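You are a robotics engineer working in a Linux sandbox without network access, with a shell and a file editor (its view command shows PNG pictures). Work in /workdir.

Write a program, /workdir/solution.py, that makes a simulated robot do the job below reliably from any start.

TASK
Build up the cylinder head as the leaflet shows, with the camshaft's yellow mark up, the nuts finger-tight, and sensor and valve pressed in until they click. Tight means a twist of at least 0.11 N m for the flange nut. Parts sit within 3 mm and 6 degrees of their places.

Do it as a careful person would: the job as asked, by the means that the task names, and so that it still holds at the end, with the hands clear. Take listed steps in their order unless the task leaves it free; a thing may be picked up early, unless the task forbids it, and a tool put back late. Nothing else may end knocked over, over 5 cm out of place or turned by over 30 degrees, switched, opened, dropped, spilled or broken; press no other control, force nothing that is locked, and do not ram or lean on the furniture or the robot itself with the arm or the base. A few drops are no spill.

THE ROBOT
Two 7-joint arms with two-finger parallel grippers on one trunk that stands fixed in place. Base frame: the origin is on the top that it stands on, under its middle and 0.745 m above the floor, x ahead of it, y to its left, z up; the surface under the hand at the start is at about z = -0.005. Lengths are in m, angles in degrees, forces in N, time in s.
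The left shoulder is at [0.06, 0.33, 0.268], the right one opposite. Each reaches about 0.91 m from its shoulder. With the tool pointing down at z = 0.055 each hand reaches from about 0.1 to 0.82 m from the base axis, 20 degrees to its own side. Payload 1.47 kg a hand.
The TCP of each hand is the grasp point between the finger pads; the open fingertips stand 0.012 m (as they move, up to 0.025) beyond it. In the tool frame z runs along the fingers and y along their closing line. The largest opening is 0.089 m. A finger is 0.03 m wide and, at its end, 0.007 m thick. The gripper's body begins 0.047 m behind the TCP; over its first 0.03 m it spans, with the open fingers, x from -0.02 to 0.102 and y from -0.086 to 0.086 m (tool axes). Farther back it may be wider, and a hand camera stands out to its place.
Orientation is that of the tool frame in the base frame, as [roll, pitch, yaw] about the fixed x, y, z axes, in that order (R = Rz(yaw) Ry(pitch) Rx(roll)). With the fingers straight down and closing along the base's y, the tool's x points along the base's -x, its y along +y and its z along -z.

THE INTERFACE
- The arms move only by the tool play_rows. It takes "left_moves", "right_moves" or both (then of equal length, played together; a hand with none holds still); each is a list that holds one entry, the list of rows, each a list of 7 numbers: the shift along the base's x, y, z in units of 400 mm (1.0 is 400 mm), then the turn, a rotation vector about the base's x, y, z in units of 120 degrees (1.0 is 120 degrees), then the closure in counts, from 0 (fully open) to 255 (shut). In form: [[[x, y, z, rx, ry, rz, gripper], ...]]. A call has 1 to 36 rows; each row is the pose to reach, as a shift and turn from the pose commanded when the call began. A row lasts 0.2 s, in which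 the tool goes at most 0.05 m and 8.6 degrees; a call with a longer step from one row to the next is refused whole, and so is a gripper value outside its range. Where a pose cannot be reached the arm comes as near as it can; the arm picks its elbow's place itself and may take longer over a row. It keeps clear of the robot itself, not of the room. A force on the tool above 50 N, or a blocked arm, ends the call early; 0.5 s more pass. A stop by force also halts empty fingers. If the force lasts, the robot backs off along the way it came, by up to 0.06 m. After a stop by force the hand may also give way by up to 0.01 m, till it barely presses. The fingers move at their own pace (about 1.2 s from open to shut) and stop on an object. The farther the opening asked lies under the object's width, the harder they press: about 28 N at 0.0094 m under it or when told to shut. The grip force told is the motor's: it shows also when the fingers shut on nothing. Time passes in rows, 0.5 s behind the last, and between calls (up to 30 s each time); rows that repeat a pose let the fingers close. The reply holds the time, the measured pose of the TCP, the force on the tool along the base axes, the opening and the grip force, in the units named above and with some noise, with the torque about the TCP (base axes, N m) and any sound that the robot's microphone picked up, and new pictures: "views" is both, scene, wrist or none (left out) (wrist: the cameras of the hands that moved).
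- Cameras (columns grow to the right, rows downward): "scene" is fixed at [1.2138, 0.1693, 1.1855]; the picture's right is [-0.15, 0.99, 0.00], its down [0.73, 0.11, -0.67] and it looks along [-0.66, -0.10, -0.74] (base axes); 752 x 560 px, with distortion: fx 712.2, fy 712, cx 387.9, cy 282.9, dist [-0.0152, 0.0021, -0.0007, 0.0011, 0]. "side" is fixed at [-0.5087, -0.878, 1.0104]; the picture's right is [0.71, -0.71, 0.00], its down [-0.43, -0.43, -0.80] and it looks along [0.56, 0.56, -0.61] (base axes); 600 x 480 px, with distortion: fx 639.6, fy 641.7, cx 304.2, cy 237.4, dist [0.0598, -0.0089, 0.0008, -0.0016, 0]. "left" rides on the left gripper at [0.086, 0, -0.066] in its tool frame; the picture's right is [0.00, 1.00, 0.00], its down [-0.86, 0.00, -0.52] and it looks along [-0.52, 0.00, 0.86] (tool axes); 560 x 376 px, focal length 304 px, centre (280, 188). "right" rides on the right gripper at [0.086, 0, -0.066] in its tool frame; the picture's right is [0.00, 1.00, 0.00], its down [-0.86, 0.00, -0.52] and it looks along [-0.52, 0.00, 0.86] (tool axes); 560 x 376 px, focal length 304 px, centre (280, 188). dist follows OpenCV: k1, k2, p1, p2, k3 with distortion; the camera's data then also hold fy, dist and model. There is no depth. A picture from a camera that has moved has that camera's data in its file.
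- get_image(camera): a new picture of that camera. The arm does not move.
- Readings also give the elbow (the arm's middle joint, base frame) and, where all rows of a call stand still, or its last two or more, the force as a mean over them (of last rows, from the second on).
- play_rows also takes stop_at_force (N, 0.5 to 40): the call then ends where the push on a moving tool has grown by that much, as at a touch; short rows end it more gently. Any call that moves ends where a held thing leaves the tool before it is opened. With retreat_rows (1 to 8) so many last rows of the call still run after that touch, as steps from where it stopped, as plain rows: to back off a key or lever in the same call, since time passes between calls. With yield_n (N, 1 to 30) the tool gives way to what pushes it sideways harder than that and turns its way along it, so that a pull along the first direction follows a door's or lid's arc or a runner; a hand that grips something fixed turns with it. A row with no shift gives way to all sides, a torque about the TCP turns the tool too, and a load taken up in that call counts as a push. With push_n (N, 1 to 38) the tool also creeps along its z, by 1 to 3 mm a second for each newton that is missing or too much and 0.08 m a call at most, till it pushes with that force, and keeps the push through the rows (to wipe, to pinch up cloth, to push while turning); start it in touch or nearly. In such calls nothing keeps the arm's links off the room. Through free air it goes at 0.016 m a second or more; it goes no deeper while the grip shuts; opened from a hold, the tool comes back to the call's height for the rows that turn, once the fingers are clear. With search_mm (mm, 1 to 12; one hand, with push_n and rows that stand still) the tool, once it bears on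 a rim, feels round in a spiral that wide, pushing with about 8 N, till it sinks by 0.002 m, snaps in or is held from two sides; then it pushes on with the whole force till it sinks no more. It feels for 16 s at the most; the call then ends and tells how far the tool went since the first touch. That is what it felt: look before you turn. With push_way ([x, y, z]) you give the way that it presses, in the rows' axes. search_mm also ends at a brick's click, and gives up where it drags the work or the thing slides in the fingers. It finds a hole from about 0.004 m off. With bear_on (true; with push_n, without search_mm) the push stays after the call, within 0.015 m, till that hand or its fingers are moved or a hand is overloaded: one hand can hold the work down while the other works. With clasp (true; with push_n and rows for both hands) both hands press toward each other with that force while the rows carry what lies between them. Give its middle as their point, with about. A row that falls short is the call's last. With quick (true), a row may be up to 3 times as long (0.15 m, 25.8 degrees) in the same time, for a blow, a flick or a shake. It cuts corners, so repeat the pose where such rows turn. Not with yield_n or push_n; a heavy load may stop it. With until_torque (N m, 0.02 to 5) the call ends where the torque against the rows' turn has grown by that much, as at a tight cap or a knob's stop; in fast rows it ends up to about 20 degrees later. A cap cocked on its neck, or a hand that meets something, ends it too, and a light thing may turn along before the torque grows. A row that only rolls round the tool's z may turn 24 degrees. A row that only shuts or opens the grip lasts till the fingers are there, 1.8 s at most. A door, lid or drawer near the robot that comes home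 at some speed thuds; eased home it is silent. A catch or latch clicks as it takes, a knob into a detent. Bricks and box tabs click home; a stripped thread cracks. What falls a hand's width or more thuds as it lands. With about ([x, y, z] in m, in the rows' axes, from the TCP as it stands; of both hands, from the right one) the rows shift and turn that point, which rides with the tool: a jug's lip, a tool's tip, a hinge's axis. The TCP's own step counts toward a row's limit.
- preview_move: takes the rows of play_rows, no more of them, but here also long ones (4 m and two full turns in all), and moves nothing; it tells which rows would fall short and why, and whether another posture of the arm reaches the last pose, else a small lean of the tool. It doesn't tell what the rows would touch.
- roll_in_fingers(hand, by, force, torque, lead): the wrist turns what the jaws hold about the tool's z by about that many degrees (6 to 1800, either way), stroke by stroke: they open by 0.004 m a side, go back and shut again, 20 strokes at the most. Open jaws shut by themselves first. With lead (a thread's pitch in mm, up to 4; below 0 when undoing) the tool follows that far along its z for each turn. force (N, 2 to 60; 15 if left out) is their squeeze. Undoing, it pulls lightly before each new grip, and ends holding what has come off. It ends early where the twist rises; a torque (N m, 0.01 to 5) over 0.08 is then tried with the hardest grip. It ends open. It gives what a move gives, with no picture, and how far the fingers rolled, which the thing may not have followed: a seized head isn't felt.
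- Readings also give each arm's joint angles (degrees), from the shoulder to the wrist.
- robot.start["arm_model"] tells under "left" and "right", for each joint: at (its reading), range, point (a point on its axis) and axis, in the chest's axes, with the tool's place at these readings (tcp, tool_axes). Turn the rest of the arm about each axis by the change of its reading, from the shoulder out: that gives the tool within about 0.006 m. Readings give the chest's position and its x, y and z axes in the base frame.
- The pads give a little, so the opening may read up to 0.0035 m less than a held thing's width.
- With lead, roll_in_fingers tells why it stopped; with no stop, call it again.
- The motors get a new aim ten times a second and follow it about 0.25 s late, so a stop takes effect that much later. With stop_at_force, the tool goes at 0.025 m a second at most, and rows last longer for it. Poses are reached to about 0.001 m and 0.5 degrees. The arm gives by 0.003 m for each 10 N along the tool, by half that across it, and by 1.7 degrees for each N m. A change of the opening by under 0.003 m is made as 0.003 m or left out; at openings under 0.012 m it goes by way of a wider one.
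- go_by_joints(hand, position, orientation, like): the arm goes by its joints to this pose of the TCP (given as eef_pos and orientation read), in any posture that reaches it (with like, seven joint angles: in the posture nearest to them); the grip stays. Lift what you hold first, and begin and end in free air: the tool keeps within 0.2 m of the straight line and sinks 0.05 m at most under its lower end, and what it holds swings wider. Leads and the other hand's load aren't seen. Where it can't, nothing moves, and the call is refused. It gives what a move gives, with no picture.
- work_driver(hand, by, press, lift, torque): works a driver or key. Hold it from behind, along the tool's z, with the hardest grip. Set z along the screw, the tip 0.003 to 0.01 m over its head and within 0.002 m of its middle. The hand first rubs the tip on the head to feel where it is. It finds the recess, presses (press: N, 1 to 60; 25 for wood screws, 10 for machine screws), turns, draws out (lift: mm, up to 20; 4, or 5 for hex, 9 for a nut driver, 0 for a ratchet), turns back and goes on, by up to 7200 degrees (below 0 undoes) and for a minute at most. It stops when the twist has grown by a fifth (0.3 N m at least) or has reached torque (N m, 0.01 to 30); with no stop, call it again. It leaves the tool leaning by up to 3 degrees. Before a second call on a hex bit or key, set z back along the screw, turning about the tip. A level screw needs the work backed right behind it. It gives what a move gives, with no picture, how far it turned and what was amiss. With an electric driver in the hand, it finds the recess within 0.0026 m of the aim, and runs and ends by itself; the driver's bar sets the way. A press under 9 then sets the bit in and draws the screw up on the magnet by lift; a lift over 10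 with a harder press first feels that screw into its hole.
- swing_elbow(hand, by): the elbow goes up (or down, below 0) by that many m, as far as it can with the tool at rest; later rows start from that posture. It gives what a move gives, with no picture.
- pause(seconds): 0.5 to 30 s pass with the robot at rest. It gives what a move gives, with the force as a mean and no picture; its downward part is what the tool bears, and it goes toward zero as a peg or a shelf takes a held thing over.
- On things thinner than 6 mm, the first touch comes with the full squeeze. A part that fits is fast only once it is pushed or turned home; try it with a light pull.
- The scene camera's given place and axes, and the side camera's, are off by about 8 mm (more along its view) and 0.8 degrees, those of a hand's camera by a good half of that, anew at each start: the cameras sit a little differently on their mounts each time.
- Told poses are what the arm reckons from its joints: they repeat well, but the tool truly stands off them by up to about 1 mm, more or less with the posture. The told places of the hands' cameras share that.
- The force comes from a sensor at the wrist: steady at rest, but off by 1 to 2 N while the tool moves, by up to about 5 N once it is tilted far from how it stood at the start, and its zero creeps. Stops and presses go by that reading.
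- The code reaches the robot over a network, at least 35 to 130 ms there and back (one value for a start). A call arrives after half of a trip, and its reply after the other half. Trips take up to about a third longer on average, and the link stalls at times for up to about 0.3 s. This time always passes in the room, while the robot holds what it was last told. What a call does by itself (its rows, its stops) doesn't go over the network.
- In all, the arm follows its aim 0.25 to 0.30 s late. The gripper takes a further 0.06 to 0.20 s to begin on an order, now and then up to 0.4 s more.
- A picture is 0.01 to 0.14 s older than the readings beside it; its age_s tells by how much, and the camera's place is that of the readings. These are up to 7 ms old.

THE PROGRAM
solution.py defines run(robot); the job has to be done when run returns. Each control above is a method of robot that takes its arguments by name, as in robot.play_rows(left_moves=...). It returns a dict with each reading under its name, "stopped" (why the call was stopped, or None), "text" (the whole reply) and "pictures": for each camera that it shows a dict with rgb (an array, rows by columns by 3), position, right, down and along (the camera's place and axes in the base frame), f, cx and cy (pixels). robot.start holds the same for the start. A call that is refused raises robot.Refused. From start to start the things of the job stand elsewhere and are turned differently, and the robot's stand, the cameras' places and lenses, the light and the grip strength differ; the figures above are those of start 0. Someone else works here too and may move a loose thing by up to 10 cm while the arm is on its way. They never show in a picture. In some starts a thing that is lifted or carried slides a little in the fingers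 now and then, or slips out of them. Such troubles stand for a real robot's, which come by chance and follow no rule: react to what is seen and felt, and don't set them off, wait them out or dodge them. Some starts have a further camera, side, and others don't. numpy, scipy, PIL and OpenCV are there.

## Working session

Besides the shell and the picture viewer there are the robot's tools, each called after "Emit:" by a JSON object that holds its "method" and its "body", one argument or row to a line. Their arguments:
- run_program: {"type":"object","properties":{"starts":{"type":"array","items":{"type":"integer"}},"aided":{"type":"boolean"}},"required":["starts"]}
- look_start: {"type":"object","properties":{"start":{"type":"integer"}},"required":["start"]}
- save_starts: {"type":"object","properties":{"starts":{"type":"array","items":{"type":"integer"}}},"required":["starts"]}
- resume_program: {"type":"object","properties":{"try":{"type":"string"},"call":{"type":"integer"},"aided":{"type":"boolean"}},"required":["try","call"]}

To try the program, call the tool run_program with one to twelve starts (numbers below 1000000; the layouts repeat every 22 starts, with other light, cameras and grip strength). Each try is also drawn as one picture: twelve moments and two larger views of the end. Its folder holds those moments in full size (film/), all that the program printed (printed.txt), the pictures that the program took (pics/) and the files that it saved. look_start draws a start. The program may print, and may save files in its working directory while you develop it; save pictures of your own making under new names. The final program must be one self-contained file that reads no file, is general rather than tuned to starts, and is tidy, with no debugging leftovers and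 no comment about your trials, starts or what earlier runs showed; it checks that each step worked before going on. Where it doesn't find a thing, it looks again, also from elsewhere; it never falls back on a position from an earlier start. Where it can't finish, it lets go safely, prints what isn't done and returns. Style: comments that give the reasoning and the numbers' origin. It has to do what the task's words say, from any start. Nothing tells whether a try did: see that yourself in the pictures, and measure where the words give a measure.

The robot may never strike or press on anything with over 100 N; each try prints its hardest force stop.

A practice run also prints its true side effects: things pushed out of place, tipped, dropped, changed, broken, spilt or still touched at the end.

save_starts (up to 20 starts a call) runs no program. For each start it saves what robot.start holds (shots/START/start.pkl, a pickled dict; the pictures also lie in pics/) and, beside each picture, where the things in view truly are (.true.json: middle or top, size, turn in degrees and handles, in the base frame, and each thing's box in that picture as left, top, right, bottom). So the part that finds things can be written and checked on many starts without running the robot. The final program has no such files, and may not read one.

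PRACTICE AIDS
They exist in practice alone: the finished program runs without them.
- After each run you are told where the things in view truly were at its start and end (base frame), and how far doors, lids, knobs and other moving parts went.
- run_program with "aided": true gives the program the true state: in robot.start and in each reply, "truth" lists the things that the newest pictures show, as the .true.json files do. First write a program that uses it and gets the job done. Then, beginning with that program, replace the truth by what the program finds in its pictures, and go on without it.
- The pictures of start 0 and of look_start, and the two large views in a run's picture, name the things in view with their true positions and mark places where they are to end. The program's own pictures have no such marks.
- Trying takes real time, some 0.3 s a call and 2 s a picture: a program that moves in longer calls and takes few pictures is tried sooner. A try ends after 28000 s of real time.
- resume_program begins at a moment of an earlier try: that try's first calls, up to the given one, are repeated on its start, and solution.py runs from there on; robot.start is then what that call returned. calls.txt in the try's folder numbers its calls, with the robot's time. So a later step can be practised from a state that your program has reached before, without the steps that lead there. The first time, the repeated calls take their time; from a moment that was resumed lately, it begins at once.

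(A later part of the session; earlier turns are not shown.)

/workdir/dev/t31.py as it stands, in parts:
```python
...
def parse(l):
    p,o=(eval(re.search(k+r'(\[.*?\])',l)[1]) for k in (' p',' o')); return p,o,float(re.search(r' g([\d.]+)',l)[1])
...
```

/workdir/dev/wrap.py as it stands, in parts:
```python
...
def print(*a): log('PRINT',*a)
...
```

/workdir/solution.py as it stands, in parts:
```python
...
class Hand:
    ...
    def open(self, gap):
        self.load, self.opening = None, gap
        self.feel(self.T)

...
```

View /workdir/v/ends.png

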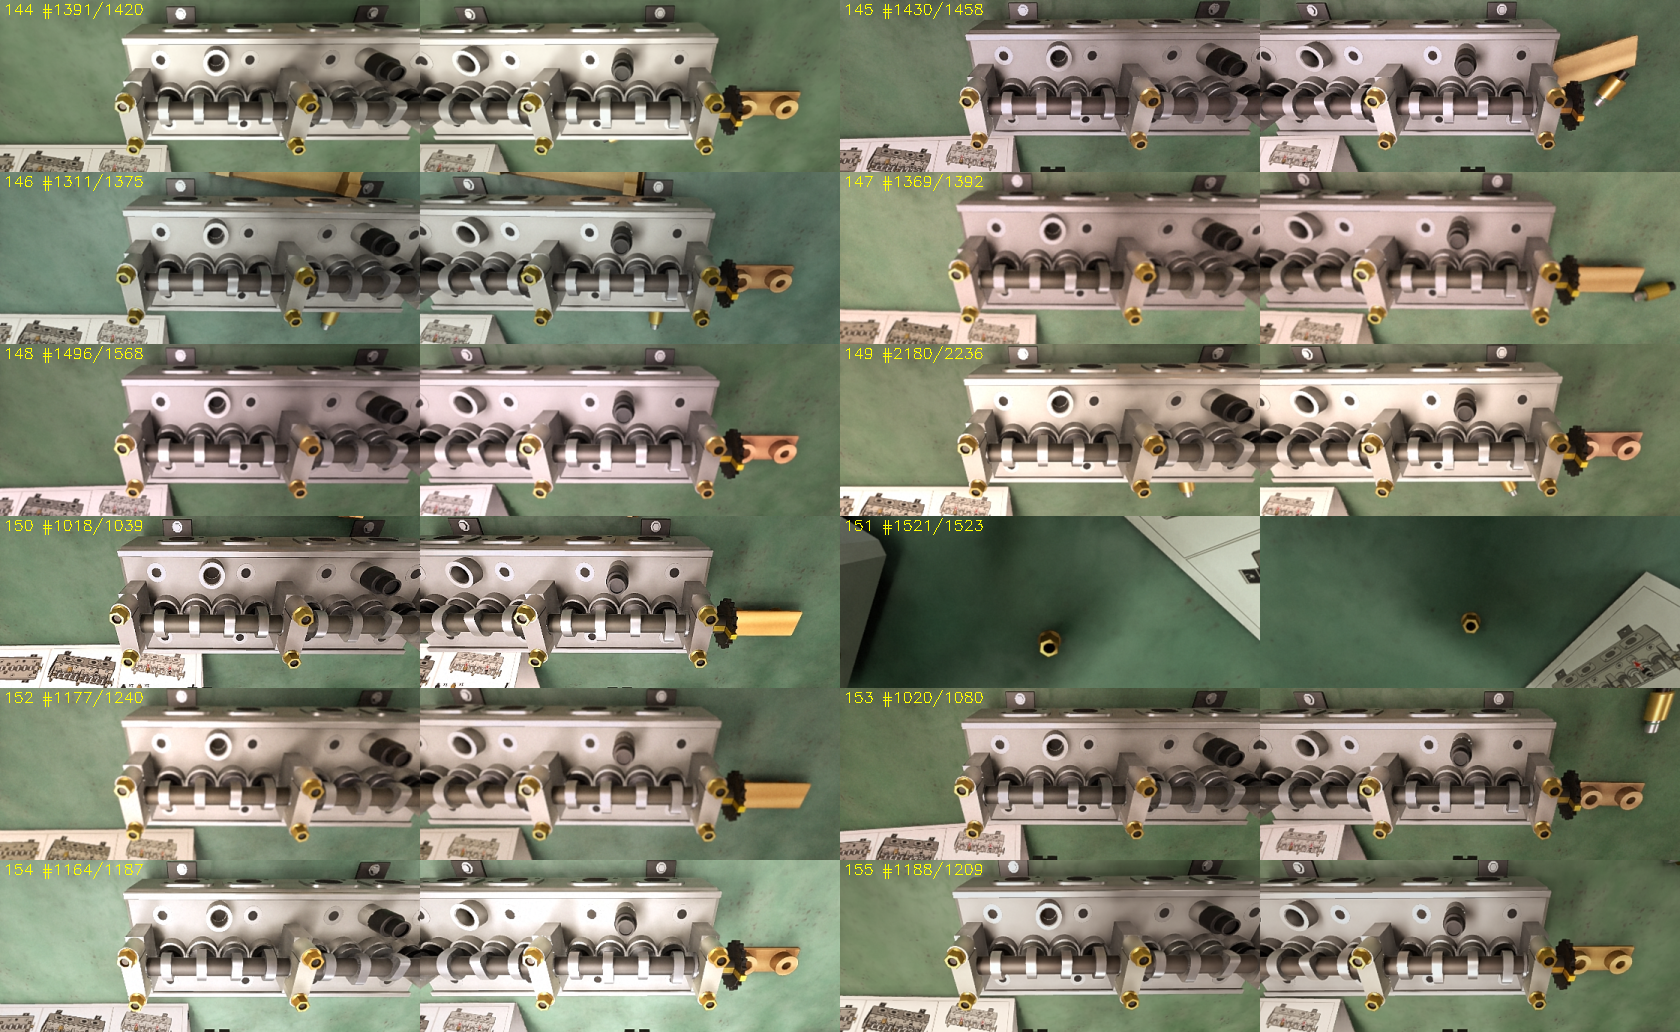

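View /workdir/v/m.png

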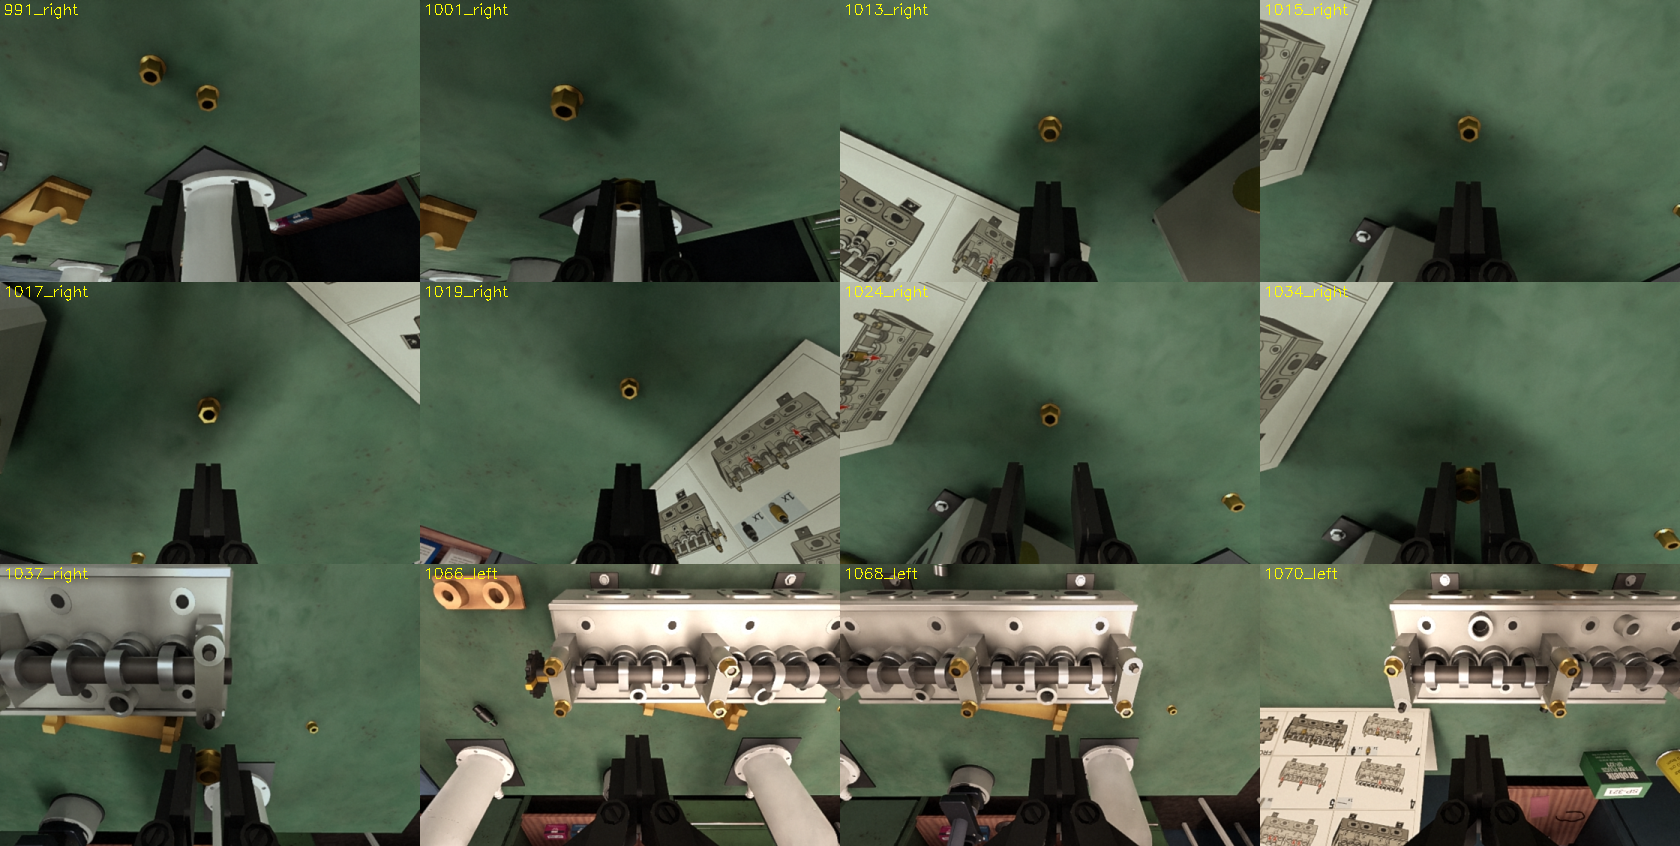

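```bash
cd /workdir && cmp solution.py runs/045_start144/solution.py && echo same && wc -l solution.py && ls runs | tail -13 && ls runs/045_start146 runs/045_start146/film && for s in 144 145 146 147 148 149 150 151 152 153 154 155; do echo "== $s"; tail -2 runs/045_start$s/printed.txt | cut -c1-200; done
```

```text
same
2182 solution.py
044_start143
045_start144
045_start145
045_start146
045_start147
045_start148
045_start149
045_start150
045_start151
045_start152
045_start153
045_start154
045_start155
runs/045_start146:
calls.txt
film
film.png
pics
printed.txt
solution.py

runs/045_start146/film:
00_0s.png
01_45s.png
02_134s.png
03_237s.png
04_368s.png
05_708s.png
06_875s.png
07_1213s.png
08_1507s.png
09_1939s.png
10_2735s.png
11_2987s.png
== 144
Setback: the fingers did not meet the sensor as expected.
The cylinder head is built up.
== 145
Setback: the sensor slipped out of the fingers.
The cylinder head is built up.
== 146
Setback: the flange nut slipped out of the fingers.
The cylinder head is built up.
== 147
Setback: the fingers did not meet the sensor as expected.
The cylinder head is built up.
== 148
Setback: the valve slipped out of the fingers.
The cylinder head is built up.
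== 149
Setback: the flange nut is not where it was seen.
The cylinder head is built up.
== 150
The cylinder head is built up.
== 151
Setback: the flange nut did not go in.
Not done: 2 x flange nut, 1 x sensor, 1 x valve
== 152
Setback: the fingers did not meet the inlet tappet as expected.
The cylinder head is built up.
== 153
Setback: the valve slipped out of the fingers.
The cylinder head is built up.
== 154
The cylinder head is built up.
== 155
Setback: the camshaft slipped out of the fingers.
The cylinder head is built up.
```

```bash
cd /workdir && grep -n "def tighten" -A62 solution.py
```

```text
2046:    def tighten(self, hand, T):
2047-        """Centres a nut on the stud's tip and leans on it with 2 N so that it catches; then runs it down."""
2048-        # The tip has drawn the hand aside. Once lifted, it springs back and must be sent there again.
2049-        for centred in [raised(hand.T, 0.002)] * 2:
2050-            hand.move(centred)
2051-        hand.press(4, 0.006)
2052-        hand.feel(raised(hand.T, -0.0007))
2053-        hand.load, touched = None, hand.T
2054-        for _ in range(7):
2055-            # M8 has a lead of 1.25 mm; the torque is well over the 0.11 N m that is asked.
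2056-            hand.call('roll_in_fingers', hand=hand.side, by=1000, lead=1.25, torque=0.2)
2057-            tight = 'rose to the torque' in hand.reply['text']
2058-            if tight or hand.gap < 0.012 or (hand.T - T)[2, 3] < -0.003:
2059-                break
2060-        # From the stud's tip to the cap it is 8 mm.
2061-        seated = tight and (touched - hand.T)[2, 3] > 0.005
2062-        self.let_go(hand, hand.gap)
2063-        if not seated:
2064-            raise Lost('the nut did not run down tight', T[:3, 3])
2065-
2066-    def click_home(self, seat):
2067-        """Presses on a plug's top with shut fingers: in the grip it would slide before it clicks."""
2068-        top = seat.at + seat.shape.corners[:, 2].max() * UP
2069-        options = [Option(pose(top) @ pointing_down(yaw, tilt) @ pose(-fingertip(0) * UP), 0, 9 * abs(tilt))
2070-                   for yaw in range(0, 360, 15) for tilt in (0, 8, -8)]
2071-        self.map_room(without=seat)
2072-        hand, option = next(self.choices(options, self.hands), (None, None))
2073-        if not hand:
2074-            raise Failed(f'the top of the {seat.shape.name} cannot be reached')
2075-        hand.open(0)
2076-        self.hover(hand, option.T)
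2077-        self.reach_down(hand, raised(option.T, 0.020))
2078-        hand.lower(raised(option.T, -0.005), 0.002)
2079-        # A push fit takes up to 35 N. Until it clicks, it stands 3 mm proud.
2080-        hand.press(41, (hand.T - option.T)[2, 3] + 0.005)
2081-        above = (hand.T - option.T)[2, 3]
2082-        hand.move(raised(hand.T, HOVER))
2083-        if above < -0.004:
2084-            self.fitted.remove(seat)
2085-            raise Lost(f'the {seat.shape.name} is not in its boss', seat.at)
2086-        if not hand.clicked and above > 0.0015:
2087-            raise Failed(f'the {seat.shape.name} did not click')
2088-
2089-    def check_camshaft(self, seat):
2090-        """Looks at the sprocket's inner face, where the yellow mark runs from the shaft to the teeth."""
2091-        poses = [self.head.T @ looking_at((0, 0.17, 0.05), 0.16, yaw, -5) for yaw in (-90, -60, -120)]
2092-        views = next(filter(None, (self.tour(self.hands[0], [T]) for T in poses)), None)
2093-        if not views:
2094-            raise Failed('the yellow mark cannot be looked at')
2095-        shaft, angles = Thing(CAMSHAFT, seat.T), np.arange(-60, 61)
2096-        share = fit(shaft, views, freedom(0.005), self.things(seat))[0]
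2097-        face = placed(shaft.T @ spin(UP, angles), np.array([(0, r, 194) for r in range(19, 24)]) * MM)
2098-        yellow = (views[0].sample(views[0].project(face)) - views[0].camera.grey)[..., 2].mean(1) > 0.5
2099-        off = np.median(angles[yellow]) if yellow.any() else 0
2100-        if share < 0.36 or length(shaft.at - seat.at) > 0.003 or not yellow.any() or abs(off) > 5:
2101-            self.fitted.remove(seat)
2102-            self.loose.append(Thing(CAMSHAFT, shaft.T @ spin(UP, off)))
2103-            raise Failed('the camshaft does not lie in its bearings with the mark up')
2104-
2105-    def put_back(self):
2106-        """Lays down what a failed attempt has left in a hand, so that it is gripped afresh."""
2107-        for hand in self.hands:
2108-            if hand.load:
```

```bash
cd /workdir && python3 -c "
from PIL import Image
import glob
for s in (146,152):
    im=Image.open(f'runs/045_start{s}/film.png'); print(im.size)
    for f in sorted(glob.glob(f'runs/045_start{s}/film/*'))[-1:]:
        print(f, Image.open(f).size)
"; tail -8 runs/045_start146/calls.txt | cut -c1-260; ls runs/045_start146/pics | tail -6; grep -n "def build\|def run\|class Job" solution.py; sed -n 2105,2182p solution.py
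```

```text
(1280, 1000)
runs/045_start146/film/11_2987s.png (640, 400)
(1280, 1000)
runs/045_start152/film/11_2802s.png (640, 400)
1324 2976.4 s play_rows
1325 2977.6 s play_rows
1326 2977.7 s preview_move
1327 2978.7 s play_rows
1328 2978.7 s preview_move
1329 2979.7 s play_rows
1330 2983.4 s go_by_joints
1331 2986.5 s go_by_joints
967_right.json
967_right.png
977_right.json
977_right.png
980_right.json
980_right.png
1551:class Job:
2173:def run(robot):
    def put_back(self):
        """Lays down what a failed attempt has left in a hand, so that it is gripped afresh."""
        for hand in self.hands:
            if hand.load:
                self.map_room()
                part, grasp = Thing(hand.load.shape, self.picked_at @ hand.load.T), self.picked_at
                spots = self.ways_down(part, hand, Option(grasp, 0, 0, hand.gap), part, False)
                unmoved = length((hand.T - grasp)[:2, 3]) < 0.003 and self.setbacks < 6
                self.lay_down(hand, grasp if unmoved else next(spots, grasp))

    def install(self, seat):
        self.put_back()
        if not self.as_it_was or self.seats[self.as_it_was[1]].shape is not seat.shape:
            self.as_it_was = self.portraits(), len(self.fitted)
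        if seat not in self.fitted:
            hand = self.fetch(seat)
            hand.clicked = hand.other.clicked = False
            T = self.bring(seat, hand)
            if seat.shape is NUT:
                self.tighten(hand, T)
            else:
                # A plug stands by itself only once its sealing ring is in; the grip holds 25 N.
                depth = (hand.T - T)[2, 3] - 0.003
                hand.press(*((24, depth) if seat.shape in PLUGS else (2, 0.002)))
                self.let_go(hand, hand.gap + 0.007)
            self.fitted.append(seat)
            self.map_room()
        if seat.shape in PLUGS and not self.hands[0].clicked:
            self.click_home(seat)
        elif seat.shape is CAMSHAFT:
            self.check_camshaft(seat)

    def persist(self, step, *arguments, attempts=24):
        """Tries a step until it works; returns whether it did."""
        lost, troubles, self.barred = None, Counter(), []
        for hand in self.hands:
            hand.wariness = 0
        for self.setbacks in range(attempts):
            try:
                if lost is not None:
                    self.search(lost)
                step(*arguments)
                return True
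            except (Failed, self.hands[0].robot.Refused) as trouble:
                print(f'Setback: {trouble.args[0]}.')
                lost = trouble.args[1] if isinstance(trouble, Lost) else None
                # A trouble that has come back this often will not go away.
                troubles[trouble.args[0]] += 1 if lost is None else 0.5
                if max(troubles.values()) > 7:
                    break
        return False

    def begin(self):
        for hand in self.hands:
            self.park(hand)
        self.survey()

    def finish(self):
        """Leaves the hands empty and clear. A load that has no way back is set down where it is."""
        for hand in self.hands:
            if hand.load and self.setbacks > 6:
                hand.lower(raised(hand.T, self.floor - hand.held.at[2]), 0.005)
                self.let_go(hand, hand.gap + 0.008)
        self.put_back()
        if self.at_work:
            self.park(self.at_work)


def run(robot):
    job, done = Job(robot), 0
    if job.persist(job.begin, attempts=3):
        # A later step would cover up an earlier one, so the work ends at the first that fails.
        while done < len(LEAFLET) and job.persist(job.install, job.seats[done]):
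            done += 1
    job.persist(job.finish)
    left = Counter(kind.name for kind, _ in LEAFLET[done:])
    print('Not done: ' + ', '.join(f'{count} x {name}' for name, count in left.items()) if left
          else 'The cylinder head is built up.')
```

View /workdir/runs/045_start146/film.png

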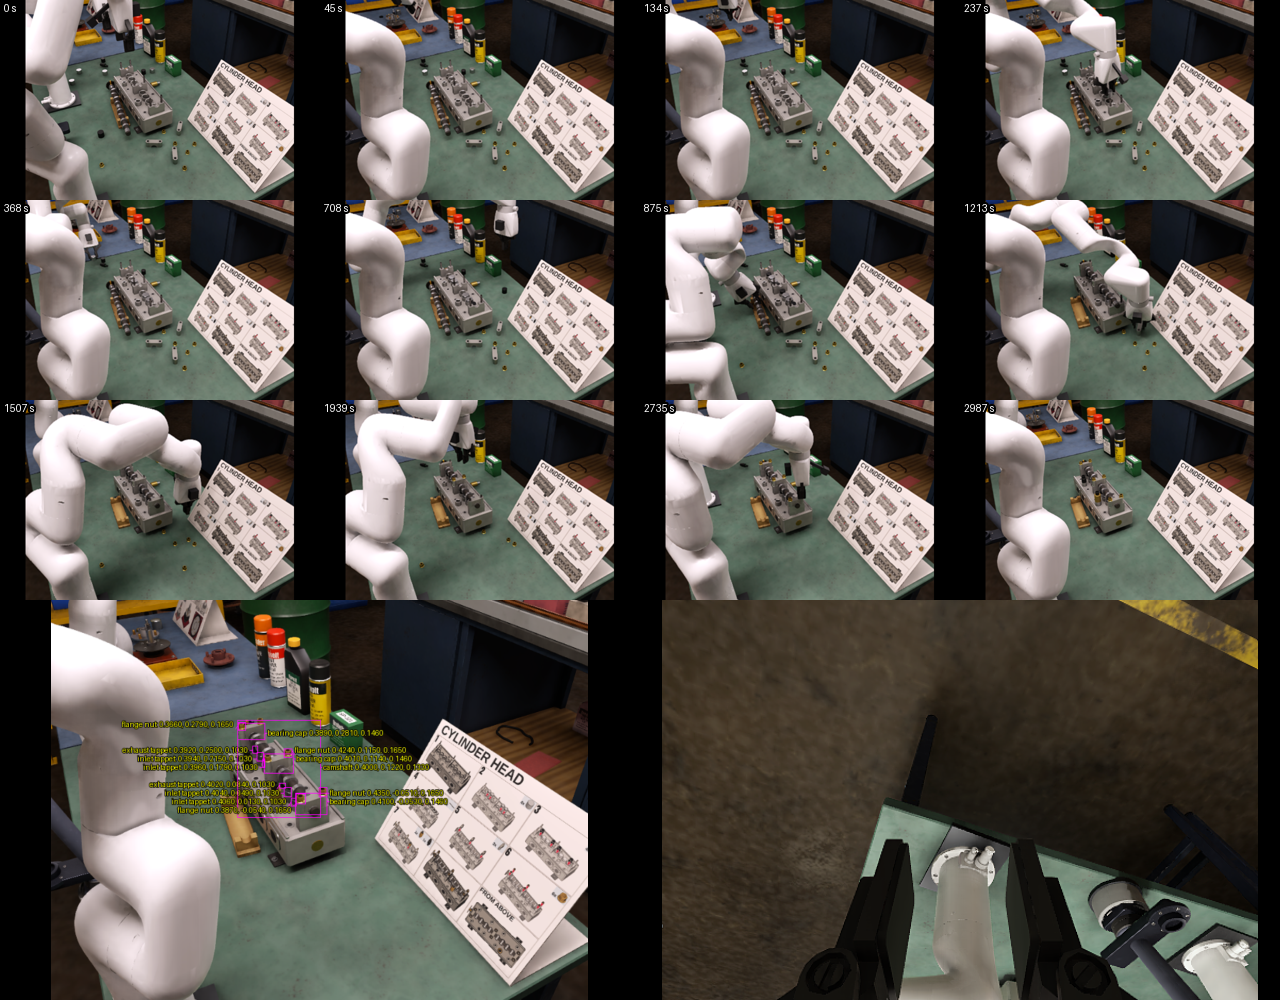

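```bash
cd /workdir && timeout 100 python3 -c "
from PIL import Image, ImageDraw
import glob, numpy as np
tiles=[]
for s in range(144,156):
    f=sorted(glob.glob(f'runs/045_start{s}/film/*'))[-1]
    im=Image.open(f).convert('RGB')
    big=np.array(Image.open(f'runs/045_start{s}/film.png').convert('RGB'))[600:1000,0:640].astype(int)
    m=(big[...,0]>230)&(big[...,1]<40)&(big[...,2]>230)
    ys,xs=np.nonzero(m)
    cx,cy=(int(np.median(xs)),int(np.median(ys))) if len(xs) else (300,180)
    t=im.crop((cx-80,cy-85,cx+80,cy+75)).resize((480,480),Image.LANCZOS)
    t=Image.fromarray((255*(np.array(t)/255)**0.7).astype('uint8'))
    ImageDraw.Draw(t).text((5,5),str(s),fill=(255,255,0))
    tiles.append(t)
M=Image.new('RGB',(480*4,480*3))
for i,t in enumerate(tiles): M.paste(t,(480*(i%4),480*(i//4)))
M.save('v/final_frames.png')
"
```

```text
(no output)
```

View /workdir/v/final_frames.png

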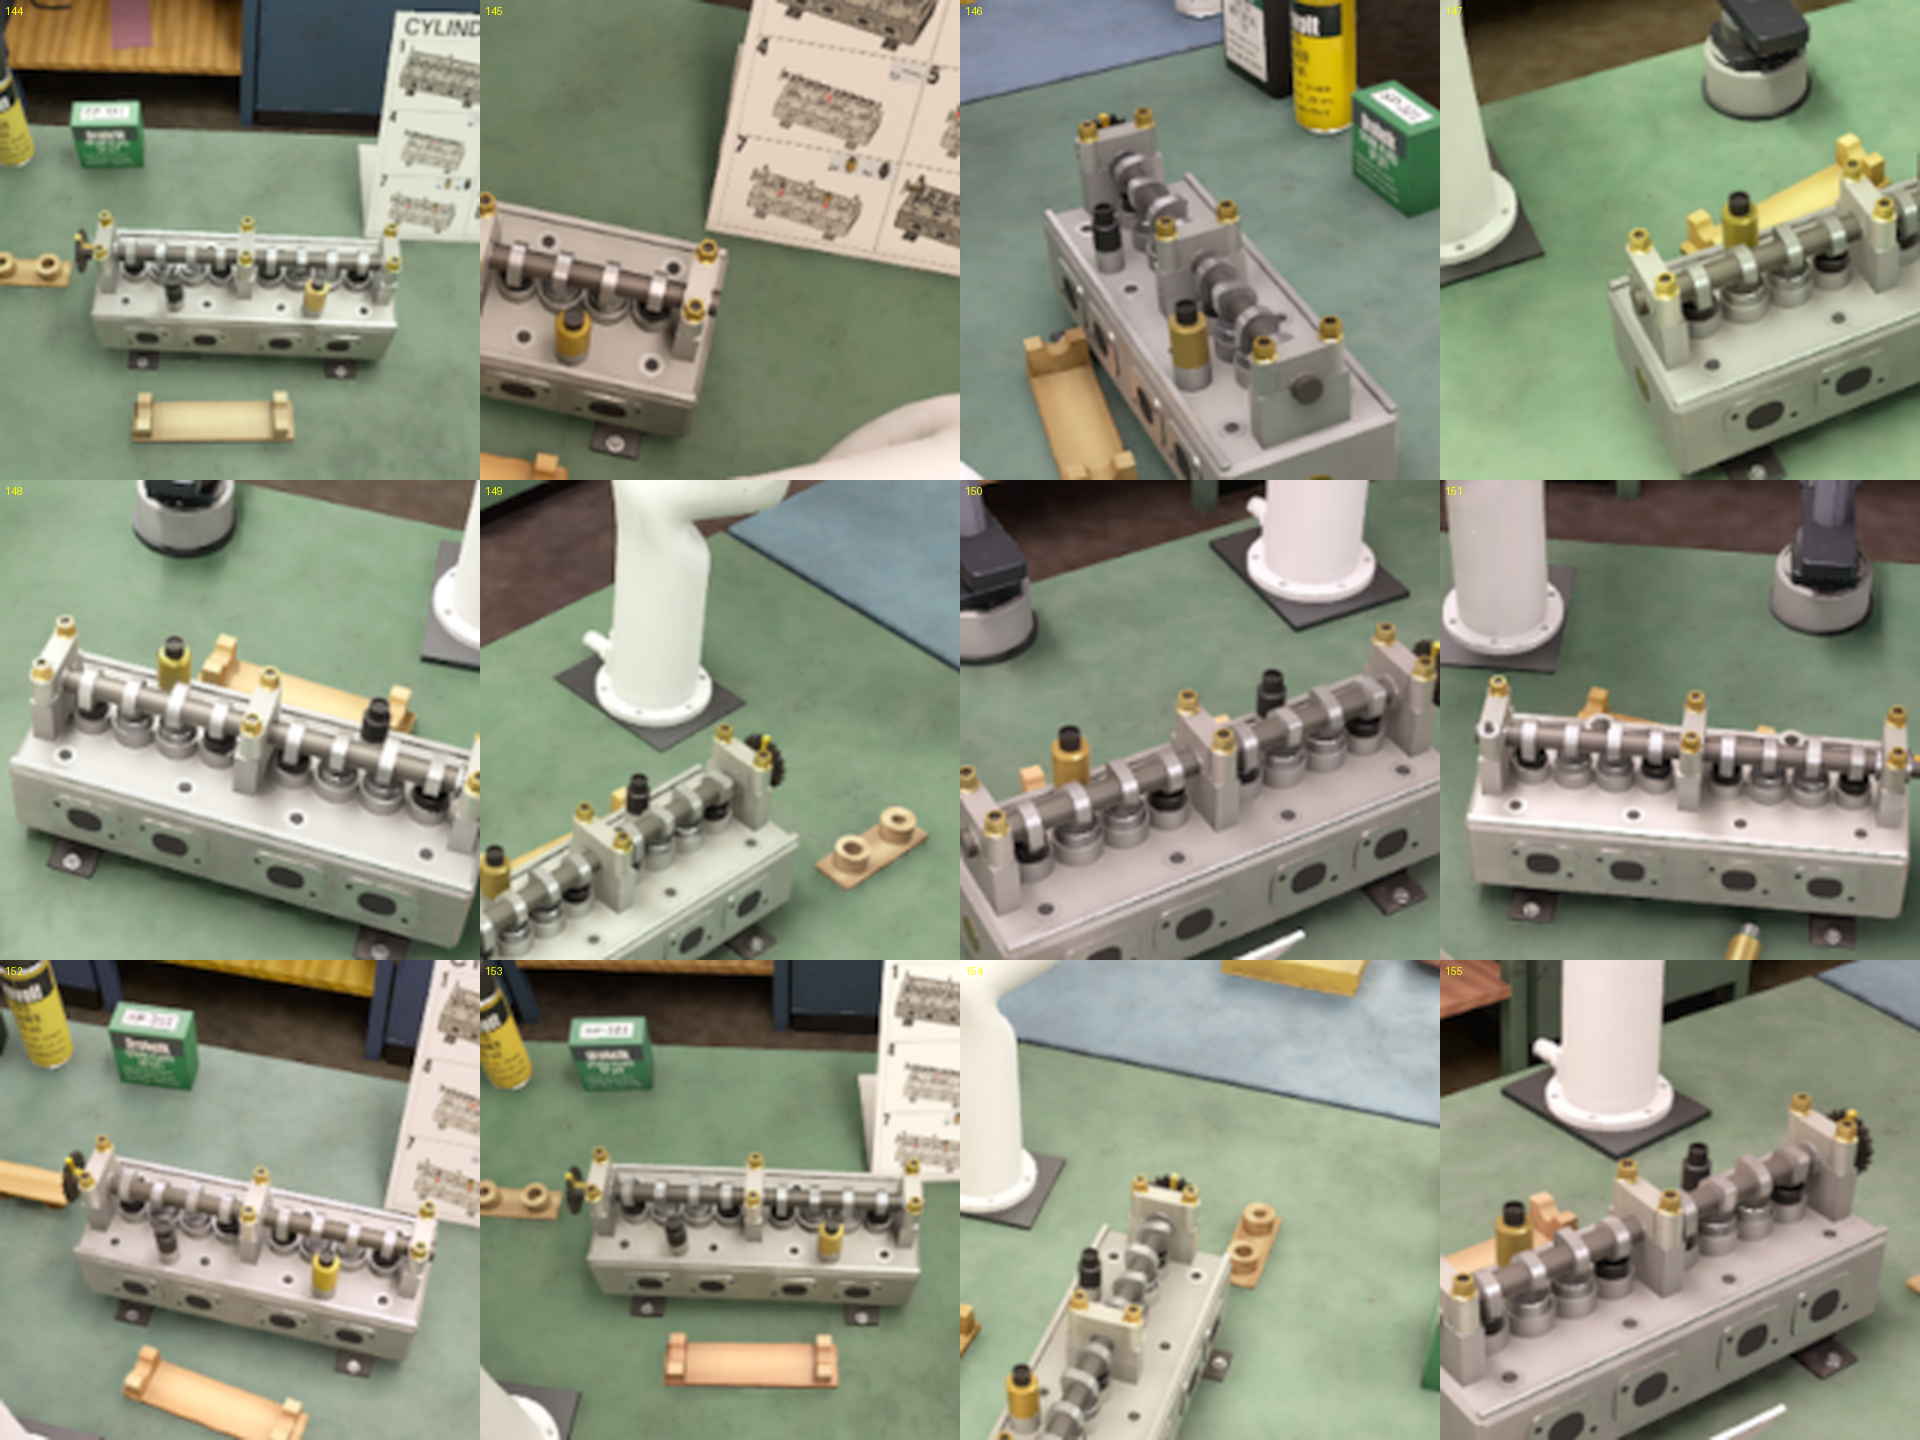

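```bash
cd /workdir && python3 -c "import ast;ast.parse(open('solution.py').read());print('parses')" && cmp solution.py runs/045_start155/solution.py && echo "identical to the tested file"; grep -n "^import\|^from" solution.py; echo "-- leftovers:"; grep -niE "[^._a-z]open\(|imwrite|imread|pickle|np\.(load|save)|truth|debug|TODO|start [0-9]+|earlier run" solution.py | cut -c1-160; echo "-- prints:"; grep -n "print(" solution.py | cut -c1-140; echo "-- results:"; grep -l "is built up" runs/045_start*/printed.txt | wc -l; grep -c "slipped out" runs/045_start*/printed.txt
```

```text
parses
identical to the tested file
9:import contextlib
10:import copy
11:import functools
12:import heapq
13:import itertools
14:import math
15:import re
16:from collections import Counter, namedtuple
18:import cv2
19:import numpy as np
20:from scipy import ndimage
21:from scipy.optimize import least_squares
22:from scipy.sparse.csgraph import dijkstra
23:from scipy.spatial.transform import Rotation as Rot
-- leftovers:
1205:    def open(self, gap):
-- prints:
148:def footprint(things):
1650:        self.clutter[grown(footprint(self.fitted), 10)] = 0
2000:        beside = grown(footprint(parts), 50) & (self.pared < 3)
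2149:                print(f'Setback: {trouble.args[0]}.')
2181:    print('Not done: ' + ', '.join(f'{count} x {name}' for name, count in left.items()) if left
-- results:
11
runs/045_start144/printed.txt:0
runs/045_start145/printed.txt:4
runs/045_start146/printed.txt:5
runs/045_start147/printed.txt:1
runs/045_start148/printed.txt:5
runs/045_start149/printed.txt:5
runs/045_start150/printed.txt:0
runs/045_start151/printed.txt:0
runs/045_start152/printed.txt:0
runs/045_start153/printed.txt:2
runs/045_start154/printed.txt:0
runs/045_start155/printed.txt:1
```

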